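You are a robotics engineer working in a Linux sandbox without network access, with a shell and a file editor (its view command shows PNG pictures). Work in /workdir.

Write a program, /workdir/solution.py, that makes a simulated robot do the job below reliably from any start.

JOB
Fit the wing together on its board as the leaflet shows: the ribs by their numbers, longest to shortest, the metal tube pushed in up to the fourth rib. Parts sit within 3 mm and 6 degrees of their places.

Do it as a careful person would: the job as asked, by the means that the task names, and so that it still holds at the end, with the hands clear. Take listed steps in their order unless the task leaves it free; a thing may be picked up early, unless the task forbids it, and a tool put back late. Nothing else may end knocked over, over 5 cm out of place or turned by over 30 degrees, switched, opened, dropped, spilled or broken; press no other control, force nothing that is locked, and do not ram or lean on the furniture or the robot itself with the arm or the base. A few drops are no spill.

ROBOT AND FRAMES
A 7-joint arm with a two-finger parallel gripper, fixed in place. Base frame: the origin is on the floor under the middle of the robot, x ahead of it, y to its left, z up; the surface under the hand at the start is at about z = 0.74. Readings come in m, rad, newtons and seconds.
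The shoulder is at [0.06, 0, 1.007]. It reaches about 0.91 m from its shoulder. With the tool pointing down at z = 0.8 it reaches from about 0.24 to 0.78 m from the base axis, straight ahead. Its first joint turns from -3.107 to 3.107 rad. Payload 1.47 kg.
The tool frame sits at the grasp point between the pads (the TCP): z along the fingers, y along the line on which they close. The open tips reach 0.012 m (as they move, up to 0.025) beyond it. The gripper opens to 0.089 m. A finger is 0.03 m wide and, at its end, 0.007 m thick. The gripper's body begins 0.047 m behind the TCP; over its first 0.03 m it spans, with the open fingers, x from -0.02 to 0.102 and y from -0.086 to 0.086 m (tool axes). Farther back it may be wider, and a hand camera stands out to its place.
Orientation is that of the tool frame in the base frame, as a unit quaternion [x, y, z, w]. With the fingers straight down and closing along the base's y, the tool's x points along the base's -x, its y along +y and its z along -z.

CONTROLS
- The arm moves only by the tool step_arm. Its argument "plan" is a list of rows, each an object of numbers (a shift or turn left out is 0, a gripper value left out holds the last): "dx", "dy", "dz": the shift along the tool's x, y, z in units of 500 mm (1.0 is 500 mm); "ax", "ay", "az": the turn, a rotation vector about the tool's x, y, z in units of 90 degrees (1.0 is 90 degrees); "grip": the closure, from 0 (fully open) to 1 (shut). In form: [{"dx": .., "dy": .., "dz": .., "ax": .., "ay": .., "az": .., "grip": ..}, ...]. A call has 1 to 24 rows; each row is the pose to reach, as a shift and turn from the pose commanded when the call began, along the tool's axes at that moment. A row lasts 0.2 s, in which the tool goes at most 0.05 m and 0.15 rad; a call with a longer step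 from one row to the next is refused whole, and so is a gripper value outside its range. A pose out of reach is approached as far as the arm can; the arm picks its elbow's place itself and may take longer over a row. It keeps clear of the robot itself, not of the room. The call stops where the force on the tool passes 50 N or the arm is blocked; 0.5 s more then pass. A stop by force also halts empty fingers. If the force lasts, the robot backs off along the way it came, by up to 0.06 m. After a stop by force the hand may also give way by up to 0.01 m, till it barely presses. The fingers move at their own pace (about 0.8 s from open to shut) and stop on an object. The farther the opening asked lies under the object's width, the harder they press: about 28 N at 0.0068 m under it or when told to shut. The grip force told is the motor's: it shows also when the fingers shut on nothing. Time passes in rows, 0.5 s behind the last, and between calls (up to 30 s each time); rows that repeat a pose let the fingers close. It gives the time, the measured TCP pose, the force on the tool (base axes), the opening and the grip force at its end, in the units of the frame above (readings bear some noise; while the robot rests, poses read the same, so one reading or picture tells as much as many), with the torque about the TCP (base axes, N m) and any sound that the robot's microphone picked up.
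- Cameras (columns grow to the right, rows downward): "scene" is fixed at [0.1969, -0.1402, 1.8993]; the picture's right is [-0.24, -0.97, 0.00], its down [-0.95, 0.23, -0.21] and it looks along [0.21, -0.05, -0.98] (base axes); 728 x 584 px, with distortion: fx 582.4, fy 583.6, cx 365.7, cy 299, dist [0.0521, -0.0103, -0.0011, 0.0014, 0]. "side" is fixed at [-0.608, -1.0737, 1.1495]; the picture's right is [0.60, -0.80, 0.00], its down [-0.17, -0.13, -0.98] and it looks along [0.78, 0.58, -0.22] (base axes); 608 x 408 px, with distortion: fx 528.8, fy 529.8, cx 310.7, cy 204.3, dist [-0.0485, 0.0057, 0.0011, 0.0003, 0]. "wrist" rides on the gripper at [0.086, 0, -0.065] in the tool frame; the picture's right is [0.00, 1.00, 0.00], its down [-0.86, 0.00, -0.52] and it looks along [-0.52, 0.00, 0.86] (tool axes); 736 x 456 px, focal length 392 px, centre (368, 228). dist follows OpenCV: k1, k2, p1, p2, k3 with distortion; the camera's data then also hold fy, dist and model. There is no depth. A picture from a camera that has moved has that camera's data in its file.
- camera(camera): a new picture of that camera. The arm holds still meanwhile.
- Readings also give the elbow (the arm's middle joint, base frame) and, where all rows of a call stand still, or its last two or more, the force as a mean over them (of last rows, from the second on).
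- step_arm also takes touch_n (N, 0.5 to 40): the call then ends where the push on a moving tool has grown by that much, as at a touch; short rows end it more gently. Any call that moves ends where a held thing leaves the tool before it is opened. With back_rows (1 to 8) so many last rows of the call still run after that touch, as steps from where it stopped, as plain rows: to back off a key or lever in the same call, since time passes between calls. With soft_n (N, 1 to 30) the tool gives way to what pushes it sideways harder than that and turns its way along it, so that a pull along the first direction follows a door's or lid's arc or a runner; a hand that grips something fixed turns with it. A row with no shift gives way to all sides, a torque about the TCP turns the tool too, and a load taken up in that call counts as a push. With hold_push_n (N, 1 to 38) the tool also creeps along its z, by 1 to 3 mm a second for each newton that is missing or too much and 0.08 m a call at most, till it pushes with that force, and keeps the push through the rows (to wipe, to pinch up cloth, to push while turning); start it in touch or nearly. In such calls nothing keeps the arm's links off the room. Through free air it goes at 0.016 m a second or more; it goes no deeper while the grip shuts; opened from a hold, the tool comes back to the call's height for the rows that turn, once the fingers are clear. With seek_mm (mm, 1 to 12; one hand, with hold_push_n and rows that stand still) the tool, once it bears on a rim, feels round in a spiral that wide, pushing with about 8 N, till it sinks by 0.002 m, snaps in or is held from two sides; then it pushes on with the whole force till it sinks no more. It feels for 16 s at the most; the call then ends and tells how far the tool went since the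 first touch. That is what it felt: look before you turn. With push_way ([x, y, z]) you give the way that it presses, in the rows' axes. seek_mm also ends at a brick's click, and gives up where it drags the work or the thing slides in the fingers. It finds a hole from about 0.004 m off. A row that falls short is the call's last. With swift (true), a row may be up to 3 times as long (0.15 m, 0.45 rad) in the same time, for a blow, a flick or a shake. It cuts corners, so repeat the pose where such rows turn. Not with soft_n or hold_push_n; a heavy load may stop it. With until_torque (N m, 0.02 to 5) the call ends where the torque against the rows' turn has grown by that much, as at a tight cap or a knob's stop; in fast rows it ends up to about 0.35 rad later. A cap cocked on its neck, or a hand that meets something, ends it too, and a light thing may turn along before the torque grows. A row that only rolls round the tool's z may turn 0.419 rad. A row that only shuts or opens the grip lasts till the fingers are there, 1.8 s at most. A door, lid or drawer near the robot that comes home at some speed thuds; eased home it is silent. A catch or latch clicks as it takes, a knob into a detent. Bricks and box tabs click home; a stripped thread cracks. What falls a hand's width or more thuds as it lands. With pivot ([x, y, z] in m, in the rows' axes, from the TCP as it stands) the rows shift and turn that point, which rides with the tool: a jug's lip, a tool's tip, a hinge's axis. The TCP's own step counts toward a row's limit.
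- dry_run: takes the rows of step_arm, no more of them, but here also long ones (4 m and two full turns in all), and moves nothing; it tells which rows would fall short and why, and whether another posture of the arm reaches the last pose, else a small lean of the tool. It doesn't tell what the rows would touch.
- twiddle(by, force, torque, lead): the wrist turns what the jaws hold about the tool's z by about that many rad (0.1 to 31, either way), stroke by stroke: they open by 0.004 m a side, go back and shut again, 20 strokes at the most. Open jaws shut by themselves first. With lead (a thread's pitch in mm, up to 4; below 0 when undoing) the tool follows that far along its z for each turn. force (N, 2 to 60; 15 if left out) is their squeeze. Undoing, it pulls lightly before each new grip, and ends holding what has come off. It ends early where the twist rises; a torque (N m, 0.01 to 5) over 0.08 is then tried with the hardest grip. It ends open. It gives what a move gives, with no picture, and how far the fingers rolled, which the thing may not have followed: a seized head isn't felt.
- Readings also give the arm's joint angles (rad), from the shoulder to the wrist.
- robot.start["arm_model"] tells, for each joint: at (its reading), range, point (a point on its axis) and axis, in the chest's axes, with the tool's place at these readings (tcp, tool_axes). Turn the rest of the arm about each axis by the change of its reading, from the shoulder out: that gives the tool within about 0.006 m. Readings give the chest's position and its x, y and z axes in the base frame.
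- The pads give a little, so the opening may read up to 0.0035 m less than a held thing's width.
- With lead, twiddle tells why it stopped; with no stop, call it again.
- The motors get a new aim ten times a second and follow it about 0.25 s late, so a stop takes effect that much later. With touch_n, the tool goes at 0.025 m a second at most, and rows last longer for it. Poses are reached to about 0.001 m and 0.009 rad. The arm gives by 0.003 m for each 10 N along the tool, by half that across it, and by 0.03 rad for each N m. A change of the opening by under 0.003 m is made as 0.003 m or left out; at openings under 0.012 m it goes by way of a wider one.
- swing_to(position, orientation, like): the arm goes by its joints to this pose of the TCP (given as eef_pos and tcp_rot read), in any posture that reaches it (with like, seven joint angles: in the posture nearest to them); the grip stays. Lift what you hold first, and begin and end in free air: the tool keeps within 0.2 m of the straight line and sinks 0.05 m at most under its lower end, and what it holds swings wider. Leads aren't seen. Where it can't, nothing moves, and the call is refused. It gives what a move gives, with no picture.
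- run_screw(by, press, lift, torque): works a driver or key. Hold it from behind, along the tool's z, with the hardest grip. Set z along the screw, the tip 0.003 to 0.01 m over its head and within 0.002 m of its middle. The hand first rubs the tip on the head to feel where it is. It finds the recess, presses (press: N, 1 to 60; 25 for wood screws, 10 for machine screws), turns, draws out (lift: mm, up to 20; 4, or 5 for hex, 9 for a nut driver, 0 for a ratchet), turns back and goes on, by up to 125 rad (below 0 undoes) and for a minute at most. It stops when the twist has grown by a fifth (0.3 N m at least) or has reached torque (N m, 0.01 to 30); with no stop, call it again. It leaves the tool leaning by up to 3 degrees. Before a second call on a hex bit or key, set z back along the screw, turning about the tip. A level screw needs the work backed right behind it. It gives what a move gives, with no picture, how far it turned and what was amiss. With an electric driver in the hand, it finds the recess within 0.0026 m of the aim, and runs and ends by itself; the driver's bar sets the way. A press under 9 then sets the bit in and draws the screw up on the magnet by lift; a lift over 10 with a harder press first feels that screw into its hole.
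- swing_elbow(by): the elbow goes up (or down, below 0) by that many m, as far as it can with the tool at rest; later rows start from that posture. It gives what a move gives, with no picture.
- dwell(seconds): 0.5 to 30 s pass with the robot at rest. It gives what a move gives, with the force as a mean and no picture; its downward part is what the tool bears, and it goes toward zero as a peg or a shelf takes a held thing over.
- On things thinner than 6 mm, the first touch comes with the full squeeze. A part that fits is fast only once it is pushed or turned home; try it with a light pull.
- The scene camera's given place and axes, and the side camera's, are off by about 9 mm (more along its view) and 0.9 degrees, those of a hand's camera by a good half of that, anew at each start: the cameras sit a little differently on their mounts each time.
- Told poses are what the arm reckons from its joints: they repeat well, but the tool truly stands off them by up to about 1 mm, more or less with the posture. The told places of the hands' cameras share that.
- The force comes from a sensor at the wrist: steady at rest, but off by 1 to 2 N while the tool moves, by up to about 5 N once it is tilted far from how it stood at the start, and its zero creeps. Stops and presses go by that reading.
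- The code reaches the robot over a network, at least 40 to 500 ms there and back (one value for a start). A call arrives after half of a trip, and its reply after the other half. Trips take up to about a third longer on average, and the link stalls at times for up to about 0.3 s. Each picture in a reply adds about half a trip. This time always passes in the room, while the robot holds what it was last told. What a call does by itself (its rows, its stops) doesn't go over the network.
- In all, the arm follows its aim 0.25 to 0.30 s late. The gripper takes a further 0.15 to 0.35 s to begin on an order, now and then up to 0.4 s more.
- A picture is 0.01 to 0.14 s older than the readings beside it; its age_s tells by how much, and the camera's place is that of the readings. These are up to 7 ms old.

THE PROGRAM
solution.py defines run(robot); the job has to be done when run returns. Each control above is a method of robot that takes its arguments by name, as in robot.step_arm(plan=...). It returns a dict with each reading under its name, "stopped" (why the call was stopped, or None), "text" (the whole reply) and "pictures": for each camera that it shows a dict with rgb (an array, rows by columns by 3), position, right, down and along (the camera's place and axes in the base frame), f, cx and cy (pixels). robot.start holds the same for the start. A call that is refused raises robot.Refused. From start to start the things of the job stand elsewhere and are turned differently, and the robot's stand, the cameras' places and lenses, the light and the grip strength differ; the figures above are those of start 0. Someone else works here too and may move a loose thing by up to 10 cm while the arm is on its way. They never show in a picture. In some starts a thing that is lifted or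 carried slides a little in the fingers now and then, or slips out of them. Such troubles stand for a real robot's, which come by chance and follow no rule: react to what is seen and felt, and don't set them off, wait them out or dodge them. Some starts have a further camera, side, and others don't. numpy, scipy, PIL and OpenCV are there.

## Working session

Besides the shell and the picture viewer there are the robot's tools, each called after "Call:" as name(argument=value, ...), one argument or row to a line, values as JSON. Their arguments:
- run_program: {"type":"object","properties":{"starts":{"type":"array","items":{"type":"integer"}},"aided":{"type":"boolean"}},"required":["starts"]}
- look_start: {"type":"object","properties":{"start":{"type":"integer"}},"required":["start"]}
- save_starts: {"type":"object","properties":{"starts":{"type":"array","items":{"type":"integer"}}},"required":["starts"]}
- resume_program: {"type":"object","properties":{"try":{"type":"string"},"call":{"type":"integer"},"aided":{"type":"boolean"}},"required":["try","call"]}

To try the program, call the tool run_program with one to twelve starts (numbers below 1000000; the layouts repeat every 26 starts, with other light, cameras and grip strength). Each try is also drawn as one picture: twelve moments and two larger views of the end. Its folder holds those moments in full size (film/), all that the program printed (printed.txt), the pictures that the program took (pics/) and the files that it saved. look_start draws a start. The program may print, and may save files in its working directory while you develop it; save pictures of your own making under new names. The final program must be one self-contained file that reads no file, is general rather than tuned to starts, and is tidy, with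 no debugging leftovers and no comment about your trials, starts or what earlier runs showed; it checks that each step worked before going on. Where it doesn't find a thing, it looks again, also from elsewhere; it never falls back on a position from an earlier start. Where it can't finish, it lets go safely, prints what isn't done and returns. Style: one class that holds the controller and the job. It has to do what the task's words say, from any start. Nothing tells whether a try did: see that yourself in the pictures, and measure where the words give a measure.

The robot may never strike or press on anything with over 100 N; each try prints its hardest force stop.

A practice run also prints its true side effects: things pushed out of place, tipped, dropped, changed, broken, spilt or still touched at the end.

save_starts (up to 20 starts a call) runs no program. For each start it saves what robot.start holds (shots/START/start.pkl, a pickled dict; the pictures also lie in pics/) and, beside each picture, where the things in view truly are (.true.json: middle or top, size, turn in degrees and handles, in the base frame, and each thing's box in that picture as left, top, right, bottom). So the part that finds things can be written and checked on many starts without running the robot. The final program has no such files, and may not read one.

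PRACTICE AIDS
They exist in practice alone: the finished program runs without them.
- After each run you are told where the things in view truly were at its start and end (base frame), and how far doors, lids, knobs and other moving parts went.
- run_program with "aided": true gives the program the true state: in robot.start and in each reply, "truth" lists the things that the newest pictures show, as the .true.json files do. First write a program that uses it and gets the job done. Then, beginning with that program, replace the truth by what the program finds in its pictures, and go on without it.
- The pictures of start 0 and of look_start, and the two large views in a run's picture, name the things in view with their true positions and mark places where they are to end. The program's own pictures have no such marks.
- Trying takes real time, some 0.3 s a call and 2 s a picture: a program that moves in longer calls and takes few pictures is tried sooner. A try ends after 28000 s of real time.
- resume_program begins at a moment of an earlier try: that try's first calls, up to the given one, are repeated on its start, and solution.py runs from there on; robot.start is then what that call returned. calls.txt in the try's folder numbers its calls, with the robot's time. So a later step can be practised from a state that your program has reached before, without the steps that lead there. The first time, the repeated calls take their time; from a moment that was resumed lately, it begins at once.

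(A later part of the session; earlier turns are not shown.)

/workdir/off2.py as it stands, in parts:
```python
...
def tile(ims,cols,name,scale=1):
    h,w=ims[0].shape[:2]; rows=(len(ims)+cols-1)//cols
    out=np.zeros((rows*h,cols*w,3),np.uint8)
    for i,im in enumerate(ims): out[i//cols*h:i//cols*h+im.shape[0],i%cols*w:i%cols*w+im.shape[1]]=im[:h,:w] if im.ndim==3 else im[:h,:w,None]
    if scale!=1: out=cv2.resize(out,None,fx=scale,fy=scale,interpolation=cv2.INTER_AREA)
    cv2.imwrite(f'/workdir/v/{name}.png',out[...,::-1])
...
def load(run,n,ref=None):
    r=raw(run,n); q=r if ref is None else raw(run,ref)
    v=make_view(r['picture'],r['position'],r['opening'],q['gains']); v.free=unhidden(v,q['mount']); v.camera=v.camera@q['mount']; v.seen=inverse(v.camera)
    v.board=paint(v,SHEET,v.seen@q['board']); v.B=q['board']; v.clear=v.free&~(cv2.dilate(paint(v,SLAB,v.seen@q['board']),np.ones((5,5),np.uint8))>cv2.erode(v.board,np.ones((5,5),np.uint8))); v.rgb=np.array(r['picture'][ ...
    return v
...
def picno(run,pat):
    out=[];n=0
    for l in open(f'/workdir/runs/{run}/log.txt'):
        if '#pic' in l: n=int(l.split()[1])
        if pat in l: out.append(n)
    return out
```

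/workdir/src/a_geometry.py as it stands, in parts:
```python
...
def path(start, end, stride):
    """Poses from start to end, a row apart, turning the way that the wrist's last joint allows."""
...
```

```bash
cd /workdir; cat src/a_geometry.py src/b_vision.py
```

```text
"""Assembles the glider wing on its building board.

Lengths are in mm and poses are 4 x 4 matrices.  The board's frame has its origin in the middle
of the top face, x (u) from root to tip and y (v) toward the leading edge.  A part's frame has
its origin in the middle of its underside, x along it and y across it, where the fingers close.
"""
from itertools import product
from types import SimpleNamespace

import cv2
import numpy as np
from scipy.spatial.transform import Rotation

TABLE_Z = 740.0
BOARD_Z = 760.0
RACK_Z = 744.0
REST_Z = 752.0
SHOULDER = np.array([60.0, 0.0, 1007.0])
FULL_OPENING = 88.9
CAMERA_TILT = 0.5429
CRUISE_Z = 865.0
ATTEMPTS = 6


# ---------------------------------------------------------------- poses

def pose(x=0.0, y=0.0, z=0.0, yaw=0.0, pitch=0.0, roll=0.0):
    matrix = np.eye(4)
    matrix[:3, :3] = Rotation.from_euler('ZYX', [yaw, pitch, roll]).as_matrix()
    matrix[:3, 3] = x, y, z
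    return matrix


def twist(step):
    """The pose made of a shift (mm) and a rotation vector (mrad)."""
    matrix = np.eye(4)
    matrix[:3, :3] = cv2.Rodrigues(np.array(step[3:], float) / 1000)[0]
    matrix[:3, 3] = step[:3]
    return matrix


def untwist(matrix):
    return np.r_[matrix[:3, 3], Rotation.from_matrix(matrix[:3, :3]).as_rotvec() * 1000]


def inverse(matrix):
    result = np.eye(4)
    result[:3, :3] = matrix[:3, :3].T
    result[:3, 3] = -matrix[:3, :3].T @ matrix[:3, 3]
    return result


def apply(matrix, points):
    return np.asarray(points, float) @ matrix[:3, :3].T + matrix[:3, 3]


def shifted(matrix, step):
    result = matrix.copy()
    result[:3, 3] += step
    return result


def raised(matrix, height):
    return shifted(matrix, (0, 0, height))


def wrap(angle):
    return (angle + np.pi) % (2 * np.pi) - np.pi


def heading_of(matrix):
    return np.arctan2(matrix[1, 0], matrix[0, 0])


def bearing_of(point):
    return np.arctan2(point[1] - SHOULDER[1], point[0] - SHOULDER[0])


def hand(point, heading, lean=0.0, roll=0.0):
    """The tool pointing down, its camera toward heading and its fingers leaning that way."""
    return pose(*point, heading, -lean, np.pi + roll)


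def fingertip(opening):
    """How far the fingertips reach beyond the TCP."""
    return np.sqrt(55.0 ** 2 - (35.465 - (FULL_OPENING - opening) / 2) ** 2) - 30.0


CAMERA = pose(86, 0, -65, 0, -CAMERA_TILT) @ pose(yaw=np.pi / 2)
HAND = np.array([(0, 0, 25), (115, 25, -60), (115, -25, -60), (115, 0, -110), (0, 70, -50), (0, -70, -50),
                 (0, 0, -150), (0, 0, -300)])


def aimed(tool, point, distance):
    """The tool's pose, shifted so that the camera looks straight at a point."""
    return shifted(tool, point - apply(tool @ CAMERA, (0, 0, distance)))


def viewpoint(point, distance, heading, lean):
    return aimed(hand(point, heading, lean), point, distance)


def strain(tool):
    """How hard a pose is for the arm: 0 when easy, over 1 at the end of its reach or of its wrist's turn."""
    wrist = apply(tool, (0, 0, -247)) - SHOULDER
    axial = wrist @ tool[:3, 2]
    stretch = np.hypot(axial, np.sqrt(wrist @ wrist - axial ** 2) - 76)
    turn = abs(wrap(heading_of(tool) - bearing_of(tool[:3, 3])))
    return max(0.0, (stretch - 600) / 40, (230 - stretch) / 40, (turn - 2.3) / 0.6) ** 2 + 10 * (stretch > 644)


def path(start, end, stride):
    """Poses from start to end, a row apart, turning the way that the wrist's last joint allows."""
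    ends = []
    for matrix in (start, end):
        yaw, pitch, roll = Rotation.from_matrix(matrix[:3, :3]).as_euler('ZYX')
        bearing = bearing_of(matrix[:3, 3])
        ends.append(np.r_[matrix[:3, 3], bearing + wrap(yaw - bearing), pitch, roll % (2 * np.pi)])
    change = ends[1] - ends[0]
    turn = abs(change[3]) * 0.4 + np.linalg.norm(change[3:]) * 0.6 + np.linalg.norm(change[4:]) * 0.5
    count = int(np.ceil(max(np.linalg.norm(change[:3]) / stride, turn / 0.14, 1e-6)))
    return [pose(*(ends[0] + change * (k + 1) / count)) for k in range(count)]


def trail(start, targets, stride):
    """Poses from start through all targets."""
    poses = [start]
    for target in targets:
        if np.abs(target - poses[-1]).max() > 1e-6:
            poses += path(poses[-1], target, stride)
    return poses[1:] or [start]


def nearest_on_path(poses, point):
    """The pose along a path of poses that lies nearest to a point."""
    options = []
    for start, end in zip(poses, poses[1:]):
        step = untwist(inverse(start) @ end)
        share = apply(inverse(start), point) @ step[:3] / max(step[:3] @ step[:3], 1e-9)
        options.append(start @ twist(step * np.clip(share, 0, 1)))
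    return min(options, key=lambda option: np.linalg.norm(option[:3, 3] - point))


# ---------------------------------------------------------------- shapes

def prism(outline, axis, low, high, spacing=2.5):
    """A polygon drawn out along an axis, with sample points on all its edges."""
    outline = np.array(outline, float)
    sides = np.roll(outline, -1, 0) - outline
    turn = np.sign(np.sum(outline[:, 0] * sides[:, 1] - outline[:, 1] * sides[:, 0]))
    normals = np.insert(turn * sides[:, ::-1] * [1, -1], axis, 0, 1)
    normals /= np.linalg.norm(normals, axis=1)[:, None]
    near, far = np.insert(outline, axis, low, 1), np.insert(outline, axis, high, 1)
    cap = np.eye(3)[axis]
    faces, samples = [near, far], []
    for i in range(len(outline)):
        j = (i + 1) % len(outline)
        faces.append(np.array([near[i], near[j], far[j], far[i]]))
        for a, b, first, second in ((near[i], near[j], normals[i], -cap), (far[i], far[j], normals[i], cap),
                                    (near[i], far[i], normals[i], normals[i - 1])):
            length = np.linalg.norm(b - a)
            count = max(1, round(length / (spacing if length > 30 else spacing / 2)) - 1)
            for share in (np.arange(count) + 1) / (count + 1):
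                samples.append([a + (b - a) * share, (b - a) / length, first, second])
    return SimpleNamespace(faces=faces, samples=np.array(samples), corners=np.vstack([near, far]))


def moved(shape, matrix):
    samples = shape.samples @ matrix[:3, :3].T
    samples[:, 0] += matrix[:3, 3]
    return SimpleNamespace(faces=[apply(matrix, face) for face in shape.faces], samples=samples,
                           corners=apply(matrix, shape.corners))


def joined(shapes):
    return SimpleNamespace(faces=[face for shape in shapes for face in shape.faces],
                           samples=np.vstack([shape.samples for shape in shapes]),
                           corners=np.vstack([shape.corners for shape in shapes]))


def slot(middle, width, mouth, floor):
    """Corners of a square slot, from low x to high x."""
    a, b = middle - width / 2, middle + width / 2
    return [(a, mouth), (a, floor), (b, floor), (b, mouth)]


def chord(u):
    return 190 - 6 * (u + 159) / 44


def spar_shape(height, sweep):
    top = []
    for x in np.arange(-154, 155, 44) / np.cos(sweep):
        top += [(x - 3.1, height), (x - 2.2, height - 2), (x - 2.2, height / 2),
                (x + 2.2, height / 2), (x + 2.2, height - 2), (x + 3.1, height)]
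    bottom = [(-166, 0)] + slot(-44, 9.2, 0, 3) + [(168, 0)]
    return prism(bottom + [(168, height)] + top[::-1] + [(-166, height)], 1, -2, 2)


def rib_top(c, x):
    s = ((c - 34) / 2 + 10.65 - x) / c
    return 1.4 * c * (0.2969 * np.sqrt(s) - 0.126 * s - 0.3516 * s ** 2 + 0.2843 * s ** 3 - 0.1015 * s ** 4)


def rib_shape(c):
    half, main = (c - 34) / 2, 0.22 * c - 6.35
    notch, floor = main + 20, rib_top(c, main + 20) - 9
    bottom = [(-half, 0)] + slot(main - 0.4 * c, 4.8, 0, 6) + slot(main, 4.6, 0, 7) + [(half, 0)]
    nose = [(x, rib_top(c, x)) for x in np.linspace(half, notch + 4.2, 4)]
    dip = [(notch + 3.25, floor + 7), (notch + 3.25, floor), (notch - 3.25, floor), (notch - 3.25, floor + 7.5)]
    back = [(x, rib_top(c, x)) for x in np.linspace(notch - 4.2, -half, 13)]
    return prism(bottom + nose + dip + back, 1, -2, 2)


def tip_shape(low=0.0):
    flat = slot(-32.6, 5.4, 15, 2.5) + slot(26.1, 4.6, 15, 2.5) + slot(46.1, 7.5, 15, 6)
    arc = [(55.25, 15), (55.1, 9), (54, 4.4), (52, 0.6), (48, -3.5), (44, -6.25), (40, -8.3), (30, -11.6),
           (20, -13.55), (10, -14.65)]
    return prism(flat + arc + [(0, -15)] + [(-x, y) for x, y in arc[::-1]], 2, low, 16)


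def box_outline(width, height):
    return [(-width / 2, 0), (width / 2, 0), (width / 2, height), (-width / 2, height)]


def make_part(name, kind, body, place, tips, spots, rolls=(), face=None):
    """A part with its place on the board.

    tips is the height above its underside to which the fingertips go, and spots are the points along it
    where the fingers find room at that place.  For each of the rolls by which it can fall over, it gets
    a posture, which is handled like a part of its own.
    """
    length, width, height = np.ptp(body.corners, axis=0)
    part = SimpleNamespace(name=name, kind=kind, body=body, shape=face or body, place=place, tips=tips, spots=spots,
                           length=length, width=width, height=height, roll=0.0, fallen=[],
                           pose=None, last_seen=None, blocked=[], fitted=False)
    balance = 0.05 * length if kind == 'rib' else 0.0
    for roll in np.radians(rolls):
        _, y, z = apply(pose(roll=roll), body.corners).T
        lying = moved(body, pose(0, -(y.min() + y.max()) / 2, -z.min(), roll=roll))
        part.fallen.append(make_part(name, kind, lying, place, -1, balance + length * np.array([0, -1, 1, -2, 2]) / 6.5))
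        part.fallen[-1].roll = roll
    return part


def make_parts():
    """The parts in the leaflet's order."""
    nose = prism([(-4.5, 0), (3, 0), (4.5, 2), (4.5, 5.5), (1.8, 10.2), (-4.5, 14)], 0, -167, 167)
    wedge = prism([(11, 0), (11, 8), (-11, 4), (-11, 0)], 0, -167, 167)
    tube = prism([(4 * np.cos(a), 4 + 4 * np.sin(a)) for a in np.arange(16) * np.pi / 8], 0, -85, 85)
    spar_spots, edge_spots = (0, -18, 24, 55, -72, 80, -103, 103), (0, -24, 24, -55, 55, -80, 80, -103, 103)
    ribs = [make_part(f'rib {i + 1}', 'rib', rib_shape(chord(u)), pose(u, 46.35 - 0.22 * chord(u), 0, np.pi / 2),
                      7, (max(0, 10 - 3 * i), -6), (90, -90)) for i, u in enumerate(range(-159, 150, 44))]
    return [
        make_part('main spar', 'spar', spar_shape(14, 0), pose(-5, 40), 4, spar_spots, (90, -90)),
        make_part('rear spar', 'spar', spar_shape(12, 0.05449), pose(-5, -27.6, 0, 0.05449), 3.5, spar_spots, (90, -90)),
        make_part('leading edge', 'edge', nose, pose(-5, 82.82, 0, -0.03816), 0.5, edge_spots, (90, -120)),
        make_part('trailing edge', 'edge', wedge, pose(-5, -70.68, 0, 0.09787), -1.2, edge_spots),
        *ribs,
        make_part('carbon spar', 'carbon', prism(box_outline(6, 9), 0, -160, 160), pose(-5, 60, 12.5, 0, 0.021),
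                  2, (0, -44, 44, -88, 88), (90,)),
        make_part('tip block', 'tip', tip_shape(), pose(166.7, 13.9, 0, np.pi / 2), 11, (0,), face=tip_shape(15.99)),
        make_part('tube', 'tube', tube, pose(-114, 13, 8), -1, (-28, -12))]


def jig_blocks(parts):
    """The orange blocks that are glued to the board."""
    def block(length, top, at):
        return moved(prism([(0, 0), (5, 0), (5, top), (1.5, top), (0, top - 1.5)], 0, -length / 2, length / 2), at)

    blocks = []
    for part in parts[:4]:
        top = 7 if part.height > 10 else 4.5
        for x in np.array([-132, 132]) / part.place[0, 0]:
            for turn in (0, np.pi):
                blocks.append(block(12, top, part.place @ pose(x, yaw=turn) @ pose(y=part.width / 2 + 0.35)))
        if part.kind == 'spar':
            blocks.append(moved(prism(box_outline(16, 2.6), 0, -4, 4), part.place @ pose(-44)))
        else:
            for turn in (-np.pi / 2, np.pi / 2):
                blocks.append(block(part.width, top, part.place @ pose(yaw=turn) @ pose(y=167.5)))
    return blocks + [block(16, 7, pose(182.4, 14, 0, -np.pi / 2))]


def plan_lines():
    """Sample points and directions on the lines that are printed on the board."""
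    ends = [((u, 40 + 0.28 * chord(u), 0), (u, 40 - 0.72 * chord(u), 0)) for u in range(-159, 150, 44)]
    ends += [((-170, 40 + k * chord(-170), 0), (160, 40 + k * chord(160), 0)) for k in (0, -0.4, 0.28, -0.72)]
    samples = []
    for a, b in np.array(ends, float):
        length = np.linalg.norm(b - a)
        samples += [[a + (b - a) * s / length - [0, 0.17, 0], (b - a) / length] for s in np.arange(1.5, length, 3)]
    return np.array(samples)


# ---------------------------------------------------------------- pictures

TABLE_TINT = np.array([-0.28, -0.21])


def tint_of(colours):
    """Log ratios of red and of blue to green."""
    logs = np.log(colours + 4)
    return logs[..., 0] - logs[..., 1], logs[..., 2] - logs[..., 1]


def white_balance(rgb):
    """Gains that give the green table its true tint, or None if the picture shows no table."""
    colours = cv2.blur(rgb, (5, 5))[::4, ::4].reshape(-1, 3).astype(np.float32)
    red, blue = tint_of(colours)
    green = (red < -0.06) & (blue < -0.08) & (red + blue < -0.33) & (colours[:, 1] > 40)
    if green.mean() < 0.05:
        return None
    shift = TABLE_TINT - [np.median(red[green]), np.median(blue[green])]
    return np.exp([shift[0], 0, shift[1]]).astype(np.float32)


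def is_table(colours):
    red, blue = tint_of(colours)
    return (red < -0.1) & (blue < -0.05) & (colours[..., 1] > 12)


def is_paper(colours, white):
    """Whether colours can be those of the board's paper, which looks warmer in the shade of wood."""
    red, blue = tint_of(colours)
    level = colours[..., 1] / white
    return (red - blue < np.interp(level, (0.3, 0.75), (0.42, 0.19))) & (red > -0.13) & (level > 0.2)


def is_kind(colours, kind, white):
    """Whether colours can be those of a part of this kind."""
    red, blue = tint_of(colours)
    if kind == 'sheet':
        return is_paper(colours, white)
    if kind == 'block':
        return (red > 0.3) & (red - blue > 0.7)
    if kind == 'tip':
        return (red > 0.5) & (blue > -0.4) & (colours[..., 0] > 0.25 * white)
    if kind == 'carbon':
        return (red > -0.1) & (red - blue < 0.2) & (colours[..., 1] < 0.55 * white)
    if kind == 'tube':
        return (red > -0.1) & (red - blue < 0.2)
    if kind == 'edge':
        return (red > -0.04) & (red < 0.3) & (red - blue > 0.12) & (colours[..., 1] > 0.2 * white)
    return (red > 0.02) & (red < 0.62) & (red - blue > 0.25)


def make_view(picture, position, opening, gains):
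    """A picture with the tool's pose; the picture's axes tell the tool's turn more finely than the readings."""
    axes = Rotation.from_matrix(np.array([picture['right'], picture['down'], picture['along']]).T).as_matrix()
    tool = pose(*position)
    tool[:3, :3] = axes @ CAMERA[:3, :3].T
    rgb = np.asarray(picture['rgb']).astype(np.float32)
    image = rgb * gains
    burnt = (rgb[..., 0] > 248) & (image[..., 2] < 0.85 * image[..., 1])
    image[burnt, 0] = np.maximum(image[burnt, 0], 1.08 * image[burnt, 1])
    table = is_table(cv2.blur(image, (3, 3)))
    white = min(250.0, 1.75 * np.median(image[..., 1][table])) if table.mean() > 0.01 else 200.0
    return SimpleNamespace(image=image, camera=tool @ CAMERA, tool=tool, opening=opening, white=white,
                           focal=picture['f'], centre=np.array([picture['cx'], picture['cy']]) - 0.5)


def project(view, points):
    """Pixels of points that are given in the camera's frame."""
    return points[..., :2] / np.maximum(points[..., 2:], 5) * view.focal + view.centre


def paint(view, shape, relation, scale=1):
    """The mask of a shape whose pose in the camera's frame is relation."""
    mask = np.zeros(np.array(view.image.shape[:2]) * scale, np.uint8)
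    for face in shape.faces:
        points = apply(relation, face)
        if points[:, 2].min() < 10:
            points = clip_near(points)
        if len(points):
            pixels = (project(view, points) + 0.5) * scale - 0.5
            cv2.fillPoly(mask, [np.round(pixels * 16).astype(np.int32)], 1, shift=4)
    return mask


def clip_near(points, near=10):
    kept = []
    for a, b in zip(points, np.roll(points, -1, 0)):
        if a[2] >= near:
            kept.append(a)
        if (a[2] >= near) != (b[2] >= near):
            kept.append(a + (b - a) * (near - a[2]) / (b[2] - a[2]))
    return np.array(kept)


def unhidden(view, mount):
    """The mask of the pixels that the fingers leave free."""
    end, half = fingertip(view.opening), view.opening / 2
    fingers = [prism([(side * half, end), (side * (half + 7.5), end), (side * (half + 9), end - 17),
                      (side * (half + 13), end - 17), (side * (half + 24), end - 70), (side * half, end - 70)],
                     0, -15.5, 15.5, 50) for side in (-1, 1)]
    mask = paint(view, joined(fingers), inverse(CAMERA @ mount))
    mask[[0, -1]] = 0
    free = cv2.dilate(mask, np.ones((9, 9), np.uint8)) == 0
    free[:2], free[-2:], free[:, :2], free[:, -2:] = False, False, False, False
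    return free


def read_mask(mask, pixels):
    """A mask's values at pixels; False outside the picture."""
    cells = np.round(pixels).astype(int)
    inside = (cells >= 0).all(-1) & (cells < mask.shape[::-1]).all(-1)
    cells = np.where(inside[..., None], cells, 0)
    return inside & (mask[cells[..., 1], cells[..., 0]] > 0)


def read_image(view, pixels):
    pixels = pixels.astype(np.float32)
    return cv2.remap(view.image, pixels[..., 0], pixels[..., 1], cv2.INTER_LINEAR, borderMode=cv2.BORDER_REPLICATE)


def crosswise(view, points, directions, relation):
    """Pixels of points on edges, and unit vectors across those edges in the picture."""
    pixels = project(view, apply(relation, points))
    along = project(view, apply(relation, points + 0.1 * directions)) - pixels
    along /= np.linalg.norm(along, axis=1)[:, None] + 1e-12
    return pixels, along[:, ::-1] * [1, -1]


def outline(view, shape, relation):
    """The visible points of a shape's outline: in its frame, as pixels, and their outward normals."""
    eye = inverse(relation)[:3, 3]
    points, directions, first, second = shape.samples.transpose(1, 0, 2)
    rim = ((eye - points) * first).sum(1) * ((eye - points) * second).sum(1) < 0
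    rim &= apply(relation, points)[:, 2] > 20
    points = points[rim]
    pixels, normals = crosswise(view, points, directions[rim], relation)
    mask = paint(view, shape, relation, 2)
    ahead, behind = (read_mask(mask, (pixels + side * normals) * 2 + 0.5) for side in (1.2, -1.2))
    normals[ahead] *= -1
    keep = (ahead != behind) & read_mask(view.free, pixels)
    return points[keep], pixels[keep], normals[keep]


def profiles(view, pixels, normals, offsets, spread=1):
    """Colours along the normals, and whether the fingers leave them free."""
    spots = pixels[:, None] + normals[:, None] * offsets[:, None]
    sideways = (normals[:, ::-1] * [1, -1])[:, None]
    colours = np.mean([read_image(view, spots + k * sideways) for k in range(-spread, spread + 1)], 0)
    return colours, read_mask(view.free, spots)


NO_MARKS = np.zeros((0, 3)), np.zeros((0, 2)), np.zeros((0, 2))


def contrast(inner, outer):
    """Weights that tell two lights apart, mainly by tint, as shading changes their brightness."""
    change, mean = outer - inner, outer + inner
    share = (change * mean).sum(-1, keepdims=True) / ((mean * mean).sum(-1, keepdims=True) + 1e-12)
    weights = change - 0.96 * share * mean
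    return weights, np.maximum((weights * change).sum(-1), 1e-12)


def outline_marks(view, shape, kind, relation, reach):
    """Points of a shape's outline, each with the nearest place where the picture shows that outline."""
    points, pixels, normals = outline(view, shape, relation)
    if not len(points):
        return NO_MARKS
    offsets = np.arange(-reach - 4, reach + 4.1, 0.5)
    colours, free = profiles(view, pixels, normals, offsets)
    body = is_kind(colours, kind, view.white) & free
    if kind == 'tip':
        ground = colours[..., 0] - colours[..., 1] < 0.15 * view.white
    elif kind == 'sheet':
        ground = is_table(colours) | is_kind(colours, 'rib', view.white)
    else:
        ground = is_table(colours) | is_paper(colours, view.white) & read_mask(view.board, pixels)[:, None]
        if kind in ('carbon', 'tube'):
            ground |= is_kind(colours, 'rib', view.white)
        else:
            body &= ~ground
    ground &= free & ~body
    light = (colours / 255) ** 2.2
    at = np.arange(8, len(offsets) - 8)
    steep = contrast(np.roll(light, 2, 1), np.roll(light, -2, 1))[1]
    edge = (steep[:, at] >= steep[:, at - 1]) & (steep[:, at] > steep[:, at + 1])
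    edge &= steep[:, at] > 0.12 * contrast(light[:, at - 6], light[:, at + 6])[1]
    edge &= (ground[:, at + 4] | ground[:, at + 7]) & (body[:, at - 3] | body[:, at - 6]) & ~ground[:, at - 3]
    found = edge.any(1)
    best = at[np.where(edge, np.abs(offsets[at]), np.inf).argmin(1)][found]
    window = np.take_along_axis(light[found], (best[:, None] + np.arange(-5, 6))[..., None], 1)
    inner, outer = window[:, :2].mean(1), window[:, -2:].mean(1)
    weights, total = contrast(inner, outer)
    level = ((window - inner[:, None]) * weights[:, None]).sum(2) / total[:, None]
    shift = offsets[best] - 2.75 + 0.5 * (1 - np.clip(2 * level - 0.5, 0, 1)).sum(1)
    return points[found], pixels[found] + normals[found] * shift[:, None], normals[found]


def line_marks(view, lines, relation, reach):
    """Points of the printed lines, each with the place where the picture shows a line."""
    pixels, normals = crosswise(view, lines[:, 0], lines[:, 1], relation)
    keep = read_mask(view.free, pixels) & (apply(relation, lines[:, 0])[:, 2] > 20)
    if not keep.any():
        return NO_MARKS
    points, pixels, normals = lines[keep, 0], pixels[keep], normals[keep]
    offsets = np.arange(-reach - 4, reach + 4.1, 0.5)
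    colours, free = profiles(view, pixels, normals, offsets, 3)
    red = colours[..., 0]
    paper = is_paper(colours, view.white) & free
    depth = np.minimum(red[:, :-14], red[:, 14:]) - red[:, 7:-7]
    depth *= paper[:, :-14] & paper[:, 14:] & (np.abs(red[:, :-14] - red[:, 14:]) < 0.06 * view.white)
    depth *= colours[:, 7:-7, 2] > red[:, 7:-7] - 0.04 * view.white
    best, rows = depth.argmax(1), np.arange(len(depth))
    window = np.take_along_axis(red, best[:, None] + np.arange(15), 1)
    ink = np.clip(np.linspace(window[:, 0], window[:, -1], 15, axis=1) - window, 0, None) ** 2
    shift = offsets[best] + 0.5 * (ink * np.arange(15)).sum(1) / (ink.sum(1) + 1e-6)
    found = depth[rows, best] > 0.03 * view.white
    return points[found], (pixels + normals * shift[:, None])[found], normals[found]


def adjust(views, relate, gauge, spreads, reaches):
    """Fits unknowns so that a model meets the pictures.

    relate(unknowns) gives the model's pose in each camera's frame, gauge(view, relation, reach) the marks,
    and spreads how far each unknown may be from zero.  Also returns how many marks agree.
    """
    spreads = np.array(spreads, float)
    unknowns = np.zeros(len(spreads))

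    def misses(values):
        return np.concatenate([((project(view, apply(relation, points)) - pixels) * normals).sum(1)
                               for view, relation, (points, pixels, normals) in zip(views, relate(values), marks)])

    for reach in reaches:
        marks = [gauge(view, relation, reach) for view, relation in zip(views, relate(unknowns))]
        now = misses(unknowns)
        slopes = np.array([misses(unknowns + step) - now for step in np.eye(len(spreads)) * 0.1]).T * 10
        step = np.zeros(len(spreads))
        for scale in np.geomspace(reach, reach / 5, 5):
            weighted = slopes.T / (1 + ((now + slopes @ step) / scale) ** 2)
            step = -np.linalg.solve(weighted @ slopes + np.diag(spreads ** -2), weighted @ now + unknowns / spreads ** 2)
        unknowns = unknowns + step
    return unknowns, int((np.abs(misses(unknowns)) < 1.0).sum())
```

```bash
cd /workdir; cat src/c_find.py src/x_dev.py; cat t24.py off2.py lg.py mkresume.py; ls; ls runs 2>/dev/null
```

```text
# ---------------------------------------------------------------- finding things

def on_plane(view, pixels, height):
    """Where the rays through pixels meet a level plane."""
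    rays = np.c_[(pixels - view.centre) / view.focal, np.ones(len(pixels))] @ view.camera[:3, :3].T
    return view.camera[:3, 3] + rays * ((height - view.camera[2, 3]) / np.minimum(rays[:, 2], -0.05))[:, None]


def match_blocks(view, blocks):
    """The board's rough pose from the pattern of its orange blocks, or None."""
    colours = cv2.blur(view.image, (2, 2))
    red, blue = tint_of(colours)
    orange = (red > 0.4) & (blue < -0.4) & (colours[..., 0] > 0.4 * view.white) & view.free
    _, _, stats, middles = cv2.connectedComponentsWithStats(orange.astype(np.uint8))
    spots = on_plane(view, middles[stats[:, 4] >= 5][1:], BOARD_Z + 4)[:, :2]
    if not 6 <= len(spots) <= 120:
        return None
    spots = spots[:, 0] + 1j * spots[:, 1]
    model = np.array([complex(*block.corners.mean(0)[:2]) for block in blocks])
    best, result = 5.5, None
    for yaw in np.radians(np.arange(0, 360, 1.5)):
        shifts = (spots[:, None] - model * np.exp(1j * yaw))
        trials = shifts.ravel()
        scores = np.exp(-np.abs(shifts - trials[:, None, None]).min(2) ** 2 / 50).sum(1)
        if scores.max() > best:
            best, middle = scores.max(), trials[scores.argmax()]
            result = pose(middle.real, middle.imag, BOARD_Z, yaw)
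    return result


def materials(view):
    """A map of the picture for each material: 1 where it shows, -1 where something else does, 0 where unknown."""
    colours = cv2.GaussianBlur(view.image, (0, 0), 0.7)
    table = is_table(colours) & view.free
    if table.mean() > 0.02:
        weight = cv2.blur(table.astype(np.float32), (81, 81))[..., None]
        light = cv2.blur(colours * table[..., None], (81, 81)) + 0.03 * np.median(colours[table], 0)
        colours = colours * (weight + 0.03) / light * np.exp([TABLE_TINT[0], 0, TABLE_TINT[1]]) * 115
    red, blue = tint_of(colours)
    level, warmth = colours[..., 1] / 200, red - blue
    pale = (red > -0.11) & (blue < -0.14) & (warmth > 0.1) & (level > 0.6)
    grey = (red > -0.1) & (warmth < 0.23) & ~pale
    span = np.ones((int(16 * view.focal / (view.camera[2, 3] - BOARD_Z)) | 1,) * 2, np.uint8)
    beyond = cv2.morphologyEx((grey & view.free & (view.board == 0)).astype(np.uint8), cv2.MORPH_OPEN, span)
    beyond = cv2.morphologyEx(cv2.dilate(beyond, span), cv2.MORPH_CLOSE, span, iterations=3) > 0
    scarlet = (red > 0.5) & (blue > -0.48 * red) & (level > 0.08)
    wood = ((red > -0.02) & (warmth > 0.2) | pale) & (red < 0.72) & ~scarlet
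    wood &= ~(is_paper(colours, 200) & (view.board > 0))
    masks = dict(rib=wood, edge=wood & (red < 0.19) & (level > 0.6) & (warmth < 0.8),
                 spar=wood & ((red > 0.16) | (level < 0.6)), tip=scarlet,
                 carbon=grey & (level < np.where(view.board, 0.4, 0.75)) | (level < 0.17) & (warmth < 0.4),
                 tube=grey & (level > 0.35) & (view.board == 0))
    return {kind: np.where(mask & ~beyond, 1, -1).astype(np.float32) * view.clear for kind, mask in masks.items()}


def lay_flat(view, layer, height, cell):
    """A map of the picture as seen from above on a level plane, and the place of the map's middle."""
    middle = on_plane(view, view.centre[None], height)[0]
    half = int(min(1.15 * np.linalg.norm(middle - view.camera[:3, 3]), 500) / cell)
    grid = np.arange(-half, half + 1) * cell
    points = np.dstack([*np.meshgrid(grid, grid), np.zeros((len(grid),) * 2)]) + middle
    pixels = project(view, apply(view.seen, points)).astype(np.float32)
    return cv2.remap(layer, pixels[..., 0], pixels[..., 1], cv2.INTER_LINEAR), middle


def find_bars(view, layer, length, width, height, least, cell=2.0):
    """Poses of rectangles that are filled with a material and have little of it round them, best first."""
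    flat, middle = lay_flat(view, layer, height, cell)
    half = len(flat) // 2
    inner = [int(size / cell) | 1 for size in (length - 4, width - 2)]
    boxes = [inner, (inner[0] + 14, inner[1]), (inner[0], inner[1] + 10), (inner[0], inner[1] + 14)]
    peaks = []
    for angle in np.arange(0, 180, 1.0 if length > 10 * width else 2.0):
        turned = cv2.warpAffine(flat, cv2.getRotationMatrix2D((half, half), angle, 1), flat.shape)
        bar, longer, wide, wider = (cv2.boxFilter(turned, -1, box, normalize=False) for box in boxes)
        fill = bar / np.prod(inner)
        score = fill - 0.15 * (longer - bar) / (14 * inner[1]) - 0.4 * (wider - wide) / (4 * inner[0])
        score[fill < least] = 0
        while score.max() > least + 0.2:
            row, column = np.unravel_index(score.argmax(), score.shape)
            place = pose(*middle, np.radians(angle)) @ pose((column - half) * cell, (row - half) * cell)
            peaks.append((score[row, column], place))
            score[max(0, row - inner[1] - 4):row + inner[1] + 5] = 0
    found = []
    for _, place in sorted(peaks, key=lambda peak: -peak[0]):
        if not any(overlap(place, other, length, width + 12) for other in found):
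            found.append(place)
    return found


def overlap(place, other, length, width):
    """Whether two rectangles lie along each other."""
    x, y, _ = apply(inverse(other) @ place, np.outer(np.linspace(-0.5, 0.5, 9), (length, 0, 0))).T
    return ((abs(x) < length / 2) & (abs(y) < width)).mean() > 0.3


def fit(part, guess, views, spreads, reaches=(8, 4, 2.5, 2)):
    """The pose near a guess at which a part's outline meets the pictures, and how many of its points agree."""
    values, count = adjust(views, lambda x: [view.seen @ guess @ twist(x) for view in views],
                           lambda view, relation, reach: outline_marks(view, part.shape, part.kind, relation, reach),
                           spreads, reaches)
    return guess @ twist(values), count


def cover(view, layer, shape, place):
    """The area of a shape's silhouette that shows a material, less the area that does not."""
    mask = paint(view, shape, view.seen @ place, 3)
    return float((cv2.resize(mask.astype(np.float32), layer.shape[::-1], interpolation=cv2.INTER_AREA) * layer).sum())


def likeness(view, layer, shape, place):
    """1 where a material fills a shape's silhouette and is nowhere round it, 0 where nothing sets it off."""
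    mask = paint(view, shape, view.seen @ place)
    ring = cv2.dilate(mask, np.ones((9, 9), np.uint8)) > cv2.dilate(mask, np.ones((5, 5), np.uint8))
    if mask.sum() < 50 or not ring.any():
        return 0.0
    return float(layer[mask > 0].mean() - layer[ring].mean()) / 2


def right_wood(part, view, place):
    """Tells the two spars apart: the main spar is of a yellower wood than the rear one."""
    inside = (cv2.erode(paint(view, part.shape, view.seen @ place), np.ones((3, 3), np.uint8)) > 0) & view.free
    if part.kind != 'spar' or not inside.any():
        return inside.any()
    red, blue = tint_of(view.image[inside])
    return (-np.median(blue) > 1.45 * np.median(red)) == (part.name == 'main spar')


def slid(view, place, height):
    """A pose moved along the camera's line of sight to another height."""
    eye, result = view.camera[:3, 3], place.copy()
    result[:3, 3] = eye + (place[:3, 3] - eye) * (height - eye[2]) / (place[2, 3] - eye[2])
    return result


def measure(part, guess, views, surfaces):
    """A part's pose from a wide and a close view; it is tried both ways round and on each surface."""
    options = []
    for surface, turn in product(surfaces, (0,) if part.kind in ('carbon', 'tube') else (0, np.pi)):
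        place = raised(slid(views[0], guess, surface + part.height / 2), -part.height / 2) @ pose(yaw=turn)
        if part.kind in ('spar', 'edge'):
            place, _ = fit(part, place, views, [4, 3, 4, 1, 40, 20], (14, 8, 4, 2.5))
            options.append(fit(part, place, views[1:], [2, 1, 1, 40 if part.kind == 'spar' else 1, 5, 5], (3, 2, 2)))
        else:
            place, _ = fit(part, place, views[1:], [4, 4, 0.01, 0.01, 0.01, 40], (14, 14, 8, 4, 2.5, 2))
            mismatch = np.linalg.norm((slid(views[0], guess, surface + part.height / 2) - place)[:2, 3])
            options.append((place, fit(part, place, views, [1, 1, 0.01, 0.01, 0.01, 5], (3, 2))[1] - 5 * mismatch))
    return max(options, key=lambda option: option[1])[0]


def identify(parts, guess, views, surfaces):
    """The posture and pose that best explain a thing which may have fallen over or lie aslant.

    Also returns the share of its outline that the pictures bear out.
    """
    options = []
    for posture, surface, turn in product([p for part in parts for p in (part, *part.fallen)], surfaces, (0, np.pi)):
        place = raised(slid(views[0], guess, surface + posture.height / 2), -posture.height / 2) @ pose(yaw=turn)
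        place, count = fit(posture, place, views, [4, 3, 4, 5, 40, 20], (14, 14, 8, 4, 2.5, 2))
        options.append((count, posture, place))
    count, posture, place = max(options, key=lambda option: option[0])
    return posture, place, count / max(1, sum(len(outline(view, posture.shape, view.seen @ place)[0]) for view in views))


def crowded_spots(view, part, place):
    """The points along a part where something else shows at the places that the fingers would need."""
    points = []
    for spot in part.spots:
        tips = [(spot + x, side * (part.width / 2 + y), 0) for x in range(-16, 17, 4) for y in (6, 9, 12) for side in (-1, 1)]
        colours = read_image(view, project(view, apply(view.seen @ place, tips))[None])
        if (is_table(colours) | is_paper(colours, view.white)).mean() < 0.9:
            points.append(apply(place, (spot, 0, 0))[:2])
    return points


def upright(part, place):
    """A fitted pose without its roll, which the fingers take out, and without a pitch that is mere noise."""
    yaw, pitch, _ = Rotation.from_matrix(place[:3, :3]).as_euler('ZYX')
    middle = pose(*apply(place, (0, 0, part.height / 2)), yaw, pitch if abs(pitch) > 0.015 else 0)
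    return middle @ pose(z=-part.height / 2)


def read_rack(views, rack, ribs):
    """The ribs that stand in the rack, each with its pose; they are told apart by their lengths."""
    floor = SimpleNamespace(kind='rib', shape=prism(box_outline(100, 4), 0, -106, 106))
    rack, _ = fit(floor, raised(rack, TABLE_Z - rack[2, 3]), views, [4, 4, 0.01, 0.01, 0.01, 30], (12, 6, 3, 2))
    layers = [materials(view)['rib'] * (paint(view, floor.shape, view.seen @ rack) == 0) for view in views]
    scores, places = np.zeros((2, 8, len(ribs))), {}
    for way, slot_number, number in np.ndindex(scores.shape):
        guess = rack @ pose(26 * slot_number - 91, 0, RACK_Z - TABLE_Z, (way - 0.5) * np.pi)
        place, _ = fit(ribs[number], guess, views, [2, 1, 0.01, 0.01, 0.01, 8], (6, 2.5))
        places[way, slot_number, number] = place
        scores[way, slot_number, number] = sum(cover(view, layer, ribs[number].shape, place)
                                               for view, layer in zip(views, layers))
    scores[scores.max(2).sum(1).argmax()] += 40
    found = []
    for slot_number in range(8):
        way, number = np.unravel_index(scores[:, slot_number].argmax(), (2, len(ribs)))
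        if scores[way, slot_number, number] > 150:
            found.append((ribs[number], places[way, slot_number, number]))
    return found


import pickle, time, traceback, zlib, base64
np.set_printoptions(suppress=True, linewidth=220, precision=2)


def show(m):
    return f"{m[:3, 3].round(1)} ypr{np.degrees(Rotation.from_matrix(m[:3, :3]).as_euler('ZYX')).round(1)}"


class Dev(WingBuilder):
    shots = 0
    troubles = 0
    log = None
    drops = {}

    def out(self, *a):
        if self.log is None:
            self.log = open('log.txt', 'w')
        print(*a, file=self.log, flush=True)

    def note(self, *a):
        self.out(f"[{self.reply['time_s']:.0f}]", *a)

    def trouble(self, part, trouble):
        self.note('TROUBLE', part.name, trouble)
        self.troubles += 1
        if self.troubles >= LIMIT:
            self.robot.camera(camera='scene')
            raise self.robot.Refused('dev limit')

    def trace(self, target, options):
        r = self.reply
        e = untwist(inverse(target) @ self.measured())
        t = r['text'].split('\n')
        extra = [l for l in t if not any(l.startswith(k) for k in ('time_s', 'eef_pos', 'tcp_rot', 'ft_force', 'moment', 'opening', 'grasp_force', 'joint angles', 'elbow', 'chest', 'joints allow', 'mean force'))]
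        self.out(f"   ~{r['time_s']:.1f} at {target[:3, 3].round(1)} h{np.degrees(heading_of(target)):.0f} e{e.round(1)} F{r['ft_force']} M{r['moment']} o{r['opening'] * 1000:.1f} g{r['grasp_force']} {options or ''} {' | '.join(extra)[:260]}")

    def keep(self, picture):
        self.shots += 1
        v = make_view(picture, self.measured()[:3, 3], 0, 1)
        self.out(f"   #pic {self.shots} e{untwist(inverse(self.aim) @ v.tool).round(1)} j{self.reply['joint angles']}")
        pickle.dump(dict(picture=picture, position=self.measured()[:3, 3], aim=self.aim, opening=self.opening(), mount=self.mount, board=self.board, gains=self.gains, held=self.held,
                         parts=[(p.name, p.pose, p.fitted) for p in self.parts], time=self.reply['time_s'], rest_z=self.rest_z), open(f'p{self.shots}.pkl', 'wb'))

    def carry(self, part, place):
        if part.name in self.drops:
            share = self.drops.pop(part.name)
            tool = place @ inverse(self.held)
            poses = self.route(tool, (835 if part.length > 300 else 805) + tool[2, 3] - place[2, 3])
            n = max(1, int(len(poses) * share))
            self.follow(poses[:n])
            self.follow([self.aim] + poses[n:n + 1], part.width + 14)
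            self.set_opening(0)
            self.note('DROPPED', part.name, share)
            raise RuntimeError('dropped on purpose')
        super().carry(part, place)


LIMIT = 5
STATE = None
DROPS = None


def run(robot):
    try:
        d = Dev(robot)
        if STATE:
            s = pickle.loads(base64.b64decode(STATE))
            d.mount, d.board, d.bench, d.gains, d.rest_z = s['mount'], s['board'], s['board'], s['gains'], s.get('rest_z', REST_Z)
            todo = []
            for p, (_, at, fitted) in zip(d.parts, s['parts']):
                p.fitted = fitted
                if not fitted:
                    todo.append(p)
                    p.pose = at if len(todo) > 1 else None
            todo[0].last_seen = d.aim[:2, 3]
            install = d.install
            def some(part):
                if part.fitted:
                    return
                if part.name not in [p.name for p in todo[:s["count"]]]:
                    raise robot.Refused('enough')
                install(part)
            d.install = some
        if DROPS:
            rng = np.random.default_rng(zlib.crc32(repr(robot.start['eef_pos']).encode()))
            d.drops = {name: round(float(rng.uniform(0.05, 0.95)), 2) for name in DROPS(rng)}
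            print('drops', d.drops)
        d.work()
    except Exception:
        traceback.print_exc()
from off2 import *
import re,sys
def board_in(view):
    def marks(view, relation, reach):
        m = line_marks(view, LINES, relation, reach), outline_marks(view, JIG, 'block', relation, reach)
        return [np.vstack(pair) for pair in zip(*m)]
    values, count = adjust([view], lambda x: [view.seen @ view.B @ twist(x)], marks, [1, 1, 0.2, 0.5, 0.5, 2], (6, 3, 2))
    return view.B @ twist(values),count
def insp(view,part):
    home = board_in(view)[0] @ part.place
    layer = materials(view)['rib' if part.kind == 'edge' else part.kind]
    if part.kind == 'tip':
        guesses, spreads = [home], [3, 3, 1, 0.01, 0.01, 20]
    elif part.kind == 'carbon':
        slides = [home @ pose(x) for x in range(-96, 97, 4)]
        guesses, spreads = [max(slides, key=lambda at: cover(view, layer, part.shape, at))], [3, 0.3, 3, 0.01, 20, 3]
    else:
        guesses, spreads = [home, home @ pose(yaw=np.pi)][:1 + (part.kind == 'spar')], [0.05, 0.3, 3, 0.01, 20, 3]
    place, count = max((fit(part, guess, [view], spreads) for guess in guesses), key=lambda option: option[1])
    error = np.linalg.norm(apply(place, part.body.corners) - apply(home, part.body.corners), axis=1).max()
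    return count,error,likeness(view, materials(view)['rib' if part.kind in('edge','spar') else part.kind], part.shape, place),untwist(inverse(home)@place)
if __name__=='__main__':
  res={}
  for run in sys.argv[1:]:
    n=0
    for l in open(f'runs/{run}/log.txt'):
        if '#pic' in l: n=int(l.split()[1])
        m=re.match(r'\[\d+\] inspected (.*?) \[',l)
        if m:
            p=[q for q in PARTS if q.name==m.group(1)][0]
            c,e,lk,d=insp(load(run,n),p)
            res.setdefault(p.name,[]).append((c,e,lk))
            if e>1.6 or c<50: print(run,n,p.name,c,round(e,1),round(lk,2),d.round(1))
  for k,v in res.items():
    v=np.array(v); print(k,len(v),'count',np.percentile(v[:,0],[0,50]),'err',np.percentile(v[:,1],[50,100]).round(1),'like',np.percentile(v[:,2],[0,50]).round(2))
import pickle,numpy as np,cv2,time,glob,os,json
np.set_printoptions(suppress=True, linewidth=220, precision=2)
exec(''.join(open(f'/workdir/src/{n}.py').read() for n in ('a_geometry','b_vision','c_find')))
def raw(run,n): return pickle.load(open(f'/workdir/runs/{run}/p{n}.pkl','rb'))
def tile(ims,cols,name,scale=1):
    h,w=ims[0].shape[:2]; rows=(len(ims)+cols-1)//cols
    out=np.zeros((rows*h,cols*w,3),np.uint8)
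    for i,im in enumerate(ims): out[i//cols*h:i//cols*h+im.shape[0],i%cols*w:i%cols*w+im.shape[1]]=im[:h,:w] if im.ndim==3 else im[:h,:w,None]
    if scale!=1: out=cv2.resize(out,None,fx=scale,fy=scale,interpolation=cv2.INTER_AREA)
    cv2.imwrite(f'/workdir/v/{name}.png',out[...,::-1])
def pics(run,ns,name,cols=2,scale=1):
    ims=[]
    for n in ns:
        im=np.array(raw(run,n)['picture']['rgb']).copy(); cv2.putText(im,str(n),(10,30),0,1,(255,0,0),2); ims.append(im)
    tile(ims,cols,name,scale)
PARTS=make_parts(); SHEET=prism(box_outline(235,.1),0,-210,210,50)
SLAB=prism([(-117.5,-20),(117.5,-20),(117.5,0),(-117.5,0)],0,-210,210,50)
STARTS=[0,1,4,5,8,13,20,21,22,24,32,16]
def load(run,n,ref=None):
    r=raw(run,n); q=r if ref is None else raw(run,ref)
    v=make_view(r['picture'],r['position'],r['opening'],q['gains']); v.free=unhidden(v,q['mount']); v.camera=v.camera@q['mount']; v.seen=inverse(v.camera)
    v.board=paint(v,SHEET,v.seen@q['board']); v.B=q['board']; v.clear=v.free&~(cv2.dilate(paint(v,SLAB,v.seen@q['board']),np.ones((5,5),np.uint8))>cv2.erode(v.board,np.ones((5,5),np.uint8))); v.rgb=np.array(r['picture']['rgb']); v.raw=r; v.name=f'{run[4:]}/{n}'
    return v
def truths(run,ns):
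    out={}
    for n in ns:
        for t in raw(run,n)['truth'] or []:
            name={'joiner tube':'tube','wing tip block':'tip block'}.get(t['name'],t['name']); yaw=np.radians(t['yaw'])
            if name=='plywood rib': name='rib %d'%round((156-t['size'][1]*1000)/6+1); yaw+=np.pi/2
            if name=='tip block': yaw+=np.pi/2
            h=[p.height for p in PARTS if p.name==name]
            out[name]=pose(t['centre'][0]*1000,t['centre'][1]*1000,t['centre'][2]*1000-(h[0]/2 if h else 0),yaw)
    return out
LINES=plan_lines(); JIG=joined(jig_blocks(PARTS))
RIM=prism([(-210,-117.5),(210,-117.5),(210,117.5),(-210,117.5)],2,-0.01,0,5)
def picno(run,pat):
    out=[];n=0
    for l in open(f'/workdir/runs/{run}/log.txt'):
        if '#pic' in l: n=int(l.split()[1])
        if pat in l: out.append(n)
    return out
import sys,re
# lg.py run t0 t1 [v]
run,t0,t1=sys.argv[1],float(sys.argv[2]),float(sys.argv[3]); verbose=len(sys.argv)>4; t=0; pic=0
for l in open(f'/workdir/runs/{run}/log.txt'):
    m=re.match(r'\[(\d+)\]|   ~([\d.]+)',l)
    if m: t=float(m.group(1) or m.group(2))
    if '#pic' in l: pic=l.split()[1]
    if t0<=t<=t1:
        l=re.sub(r' +',' ',l.rstrip()).replace('[ ','[').replace('array','').replace("stopped in row",'STOP').replace('the force on the tool changed by as much as was asked; the commanded pose now lies on the row','touch').replace("{'touch_n': ",'{')
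        if l.startswith(' #'): continue
        if l.startswith(' ~'):
            if verbose: print(re.sub(r' M\[[^\]]*\]','',l)[:200])
        else: print(l[:170],f'p{pic}')
import sys,pickle,base64,os
os.system('sh /workdir/build.sh')
r=pickle.load(open(f'/workdir/runs/{sys.argv[1]}/p{sys.argv[2]}.pkl','rb')); r.pop('picture'); r['count']=int(sys.argv[3])
open('/workdir/solution.py','a').write(f"\nSTATE = {base64.b64encode(pickle.dumps(r))!r}\n")
base.py
build.sh
cal.py
cal_006_start11.npy
cal_006_start11.pkl
cal_007_start0.npy
cal_007_start0.pkl
geo.py
lay.py
layouts.pkl
lg.py
mkresume.py
off.py
off2.py
pics
rect.py
runs
sheet.py
shots
solution.py
src
src_v1
start0
t1.py
t10.py
t11.py
t12.py
t13.py
t14.py
t15.py
t16.py
t17.py
t18.py
t19.py
t2.py
t20.py
t21.py
t22.py
t23.py
t24.py
t3.py
t4.py
t5.py
t6.py
t7.py
t8.py
t9.py
v
002_start1
004_start0
006_start11
006_start25
007_start0
008_start0
009_start11
010_start0
010_start1
010_start13
010_start16
010_start20
010_start21
010_start22
010_start24
010_start32
010_start4
010_start5
010_start8
011_start0
011_start11
012_start1
012_start10
012_start12
012_start13
012_start2
012_start3
012_start4
012_start5
012_start6
012_start7
012_start8
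012_start9
013_start10
014_start5
015_start5
016_start5
```

```bash
cd /workdir; python - <<'E'
from off2 import *
import glob
for run in sorted(os.listdir('runs')):
    if os.path.exists(f'runs/{run}/log.txt'):
        ns=picno(run,'inspected carbon')
        if ns: print(run,ns)
E
grep -h "inspected carbon" runs/*/log.txt
```

```text
012_start1 [63]
012_start13 [59]
012_start4 [59]
012_start6 [62]
012_start9 [65]
[588] inspected carbon spar [-0.5 -0.3 -0.2  0.  -1.4 -0.4] 94 0.7 0.31
[541] inspected carbon spar [ 0.4 -0.  -0.6 -0.  -2.5 -0. ] 72 1.1 0.31
[560] inspected carbon spar [ 0.3 -0.1 -0.1 -0.   2.3  0.1] 84 0.5 0.34
[565] inspected carbon spar [-1.7 -0.1 -0.2 -0.  -3.8 -0.3] 107 1.9 0.31
[669] inspected carbon spar [ 1.  -0.4  0.1  0.   2.2 -0.1] 76 1.2 0.27
```

View /workdir/start0/pics/000_scene.png

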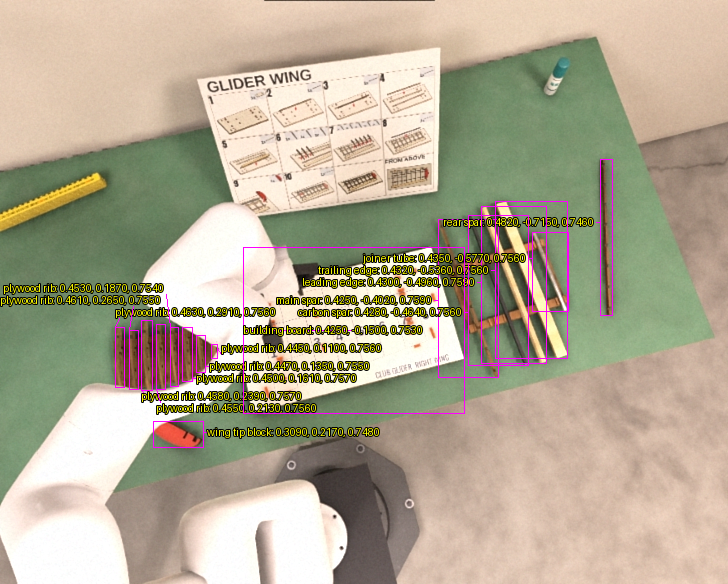

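```bash
cd /workdir; python - <<'E'
from off2 import *
ims=[]
for run,n in (('012_start1',63),('012_start13',59),('012_start4',59),('012_start6',62),('012_start9',65)):
    v=load(run,n); ims.append(v.rgb.copy())
tile(ims,2,'a')
E
```

```text
(no output)
```

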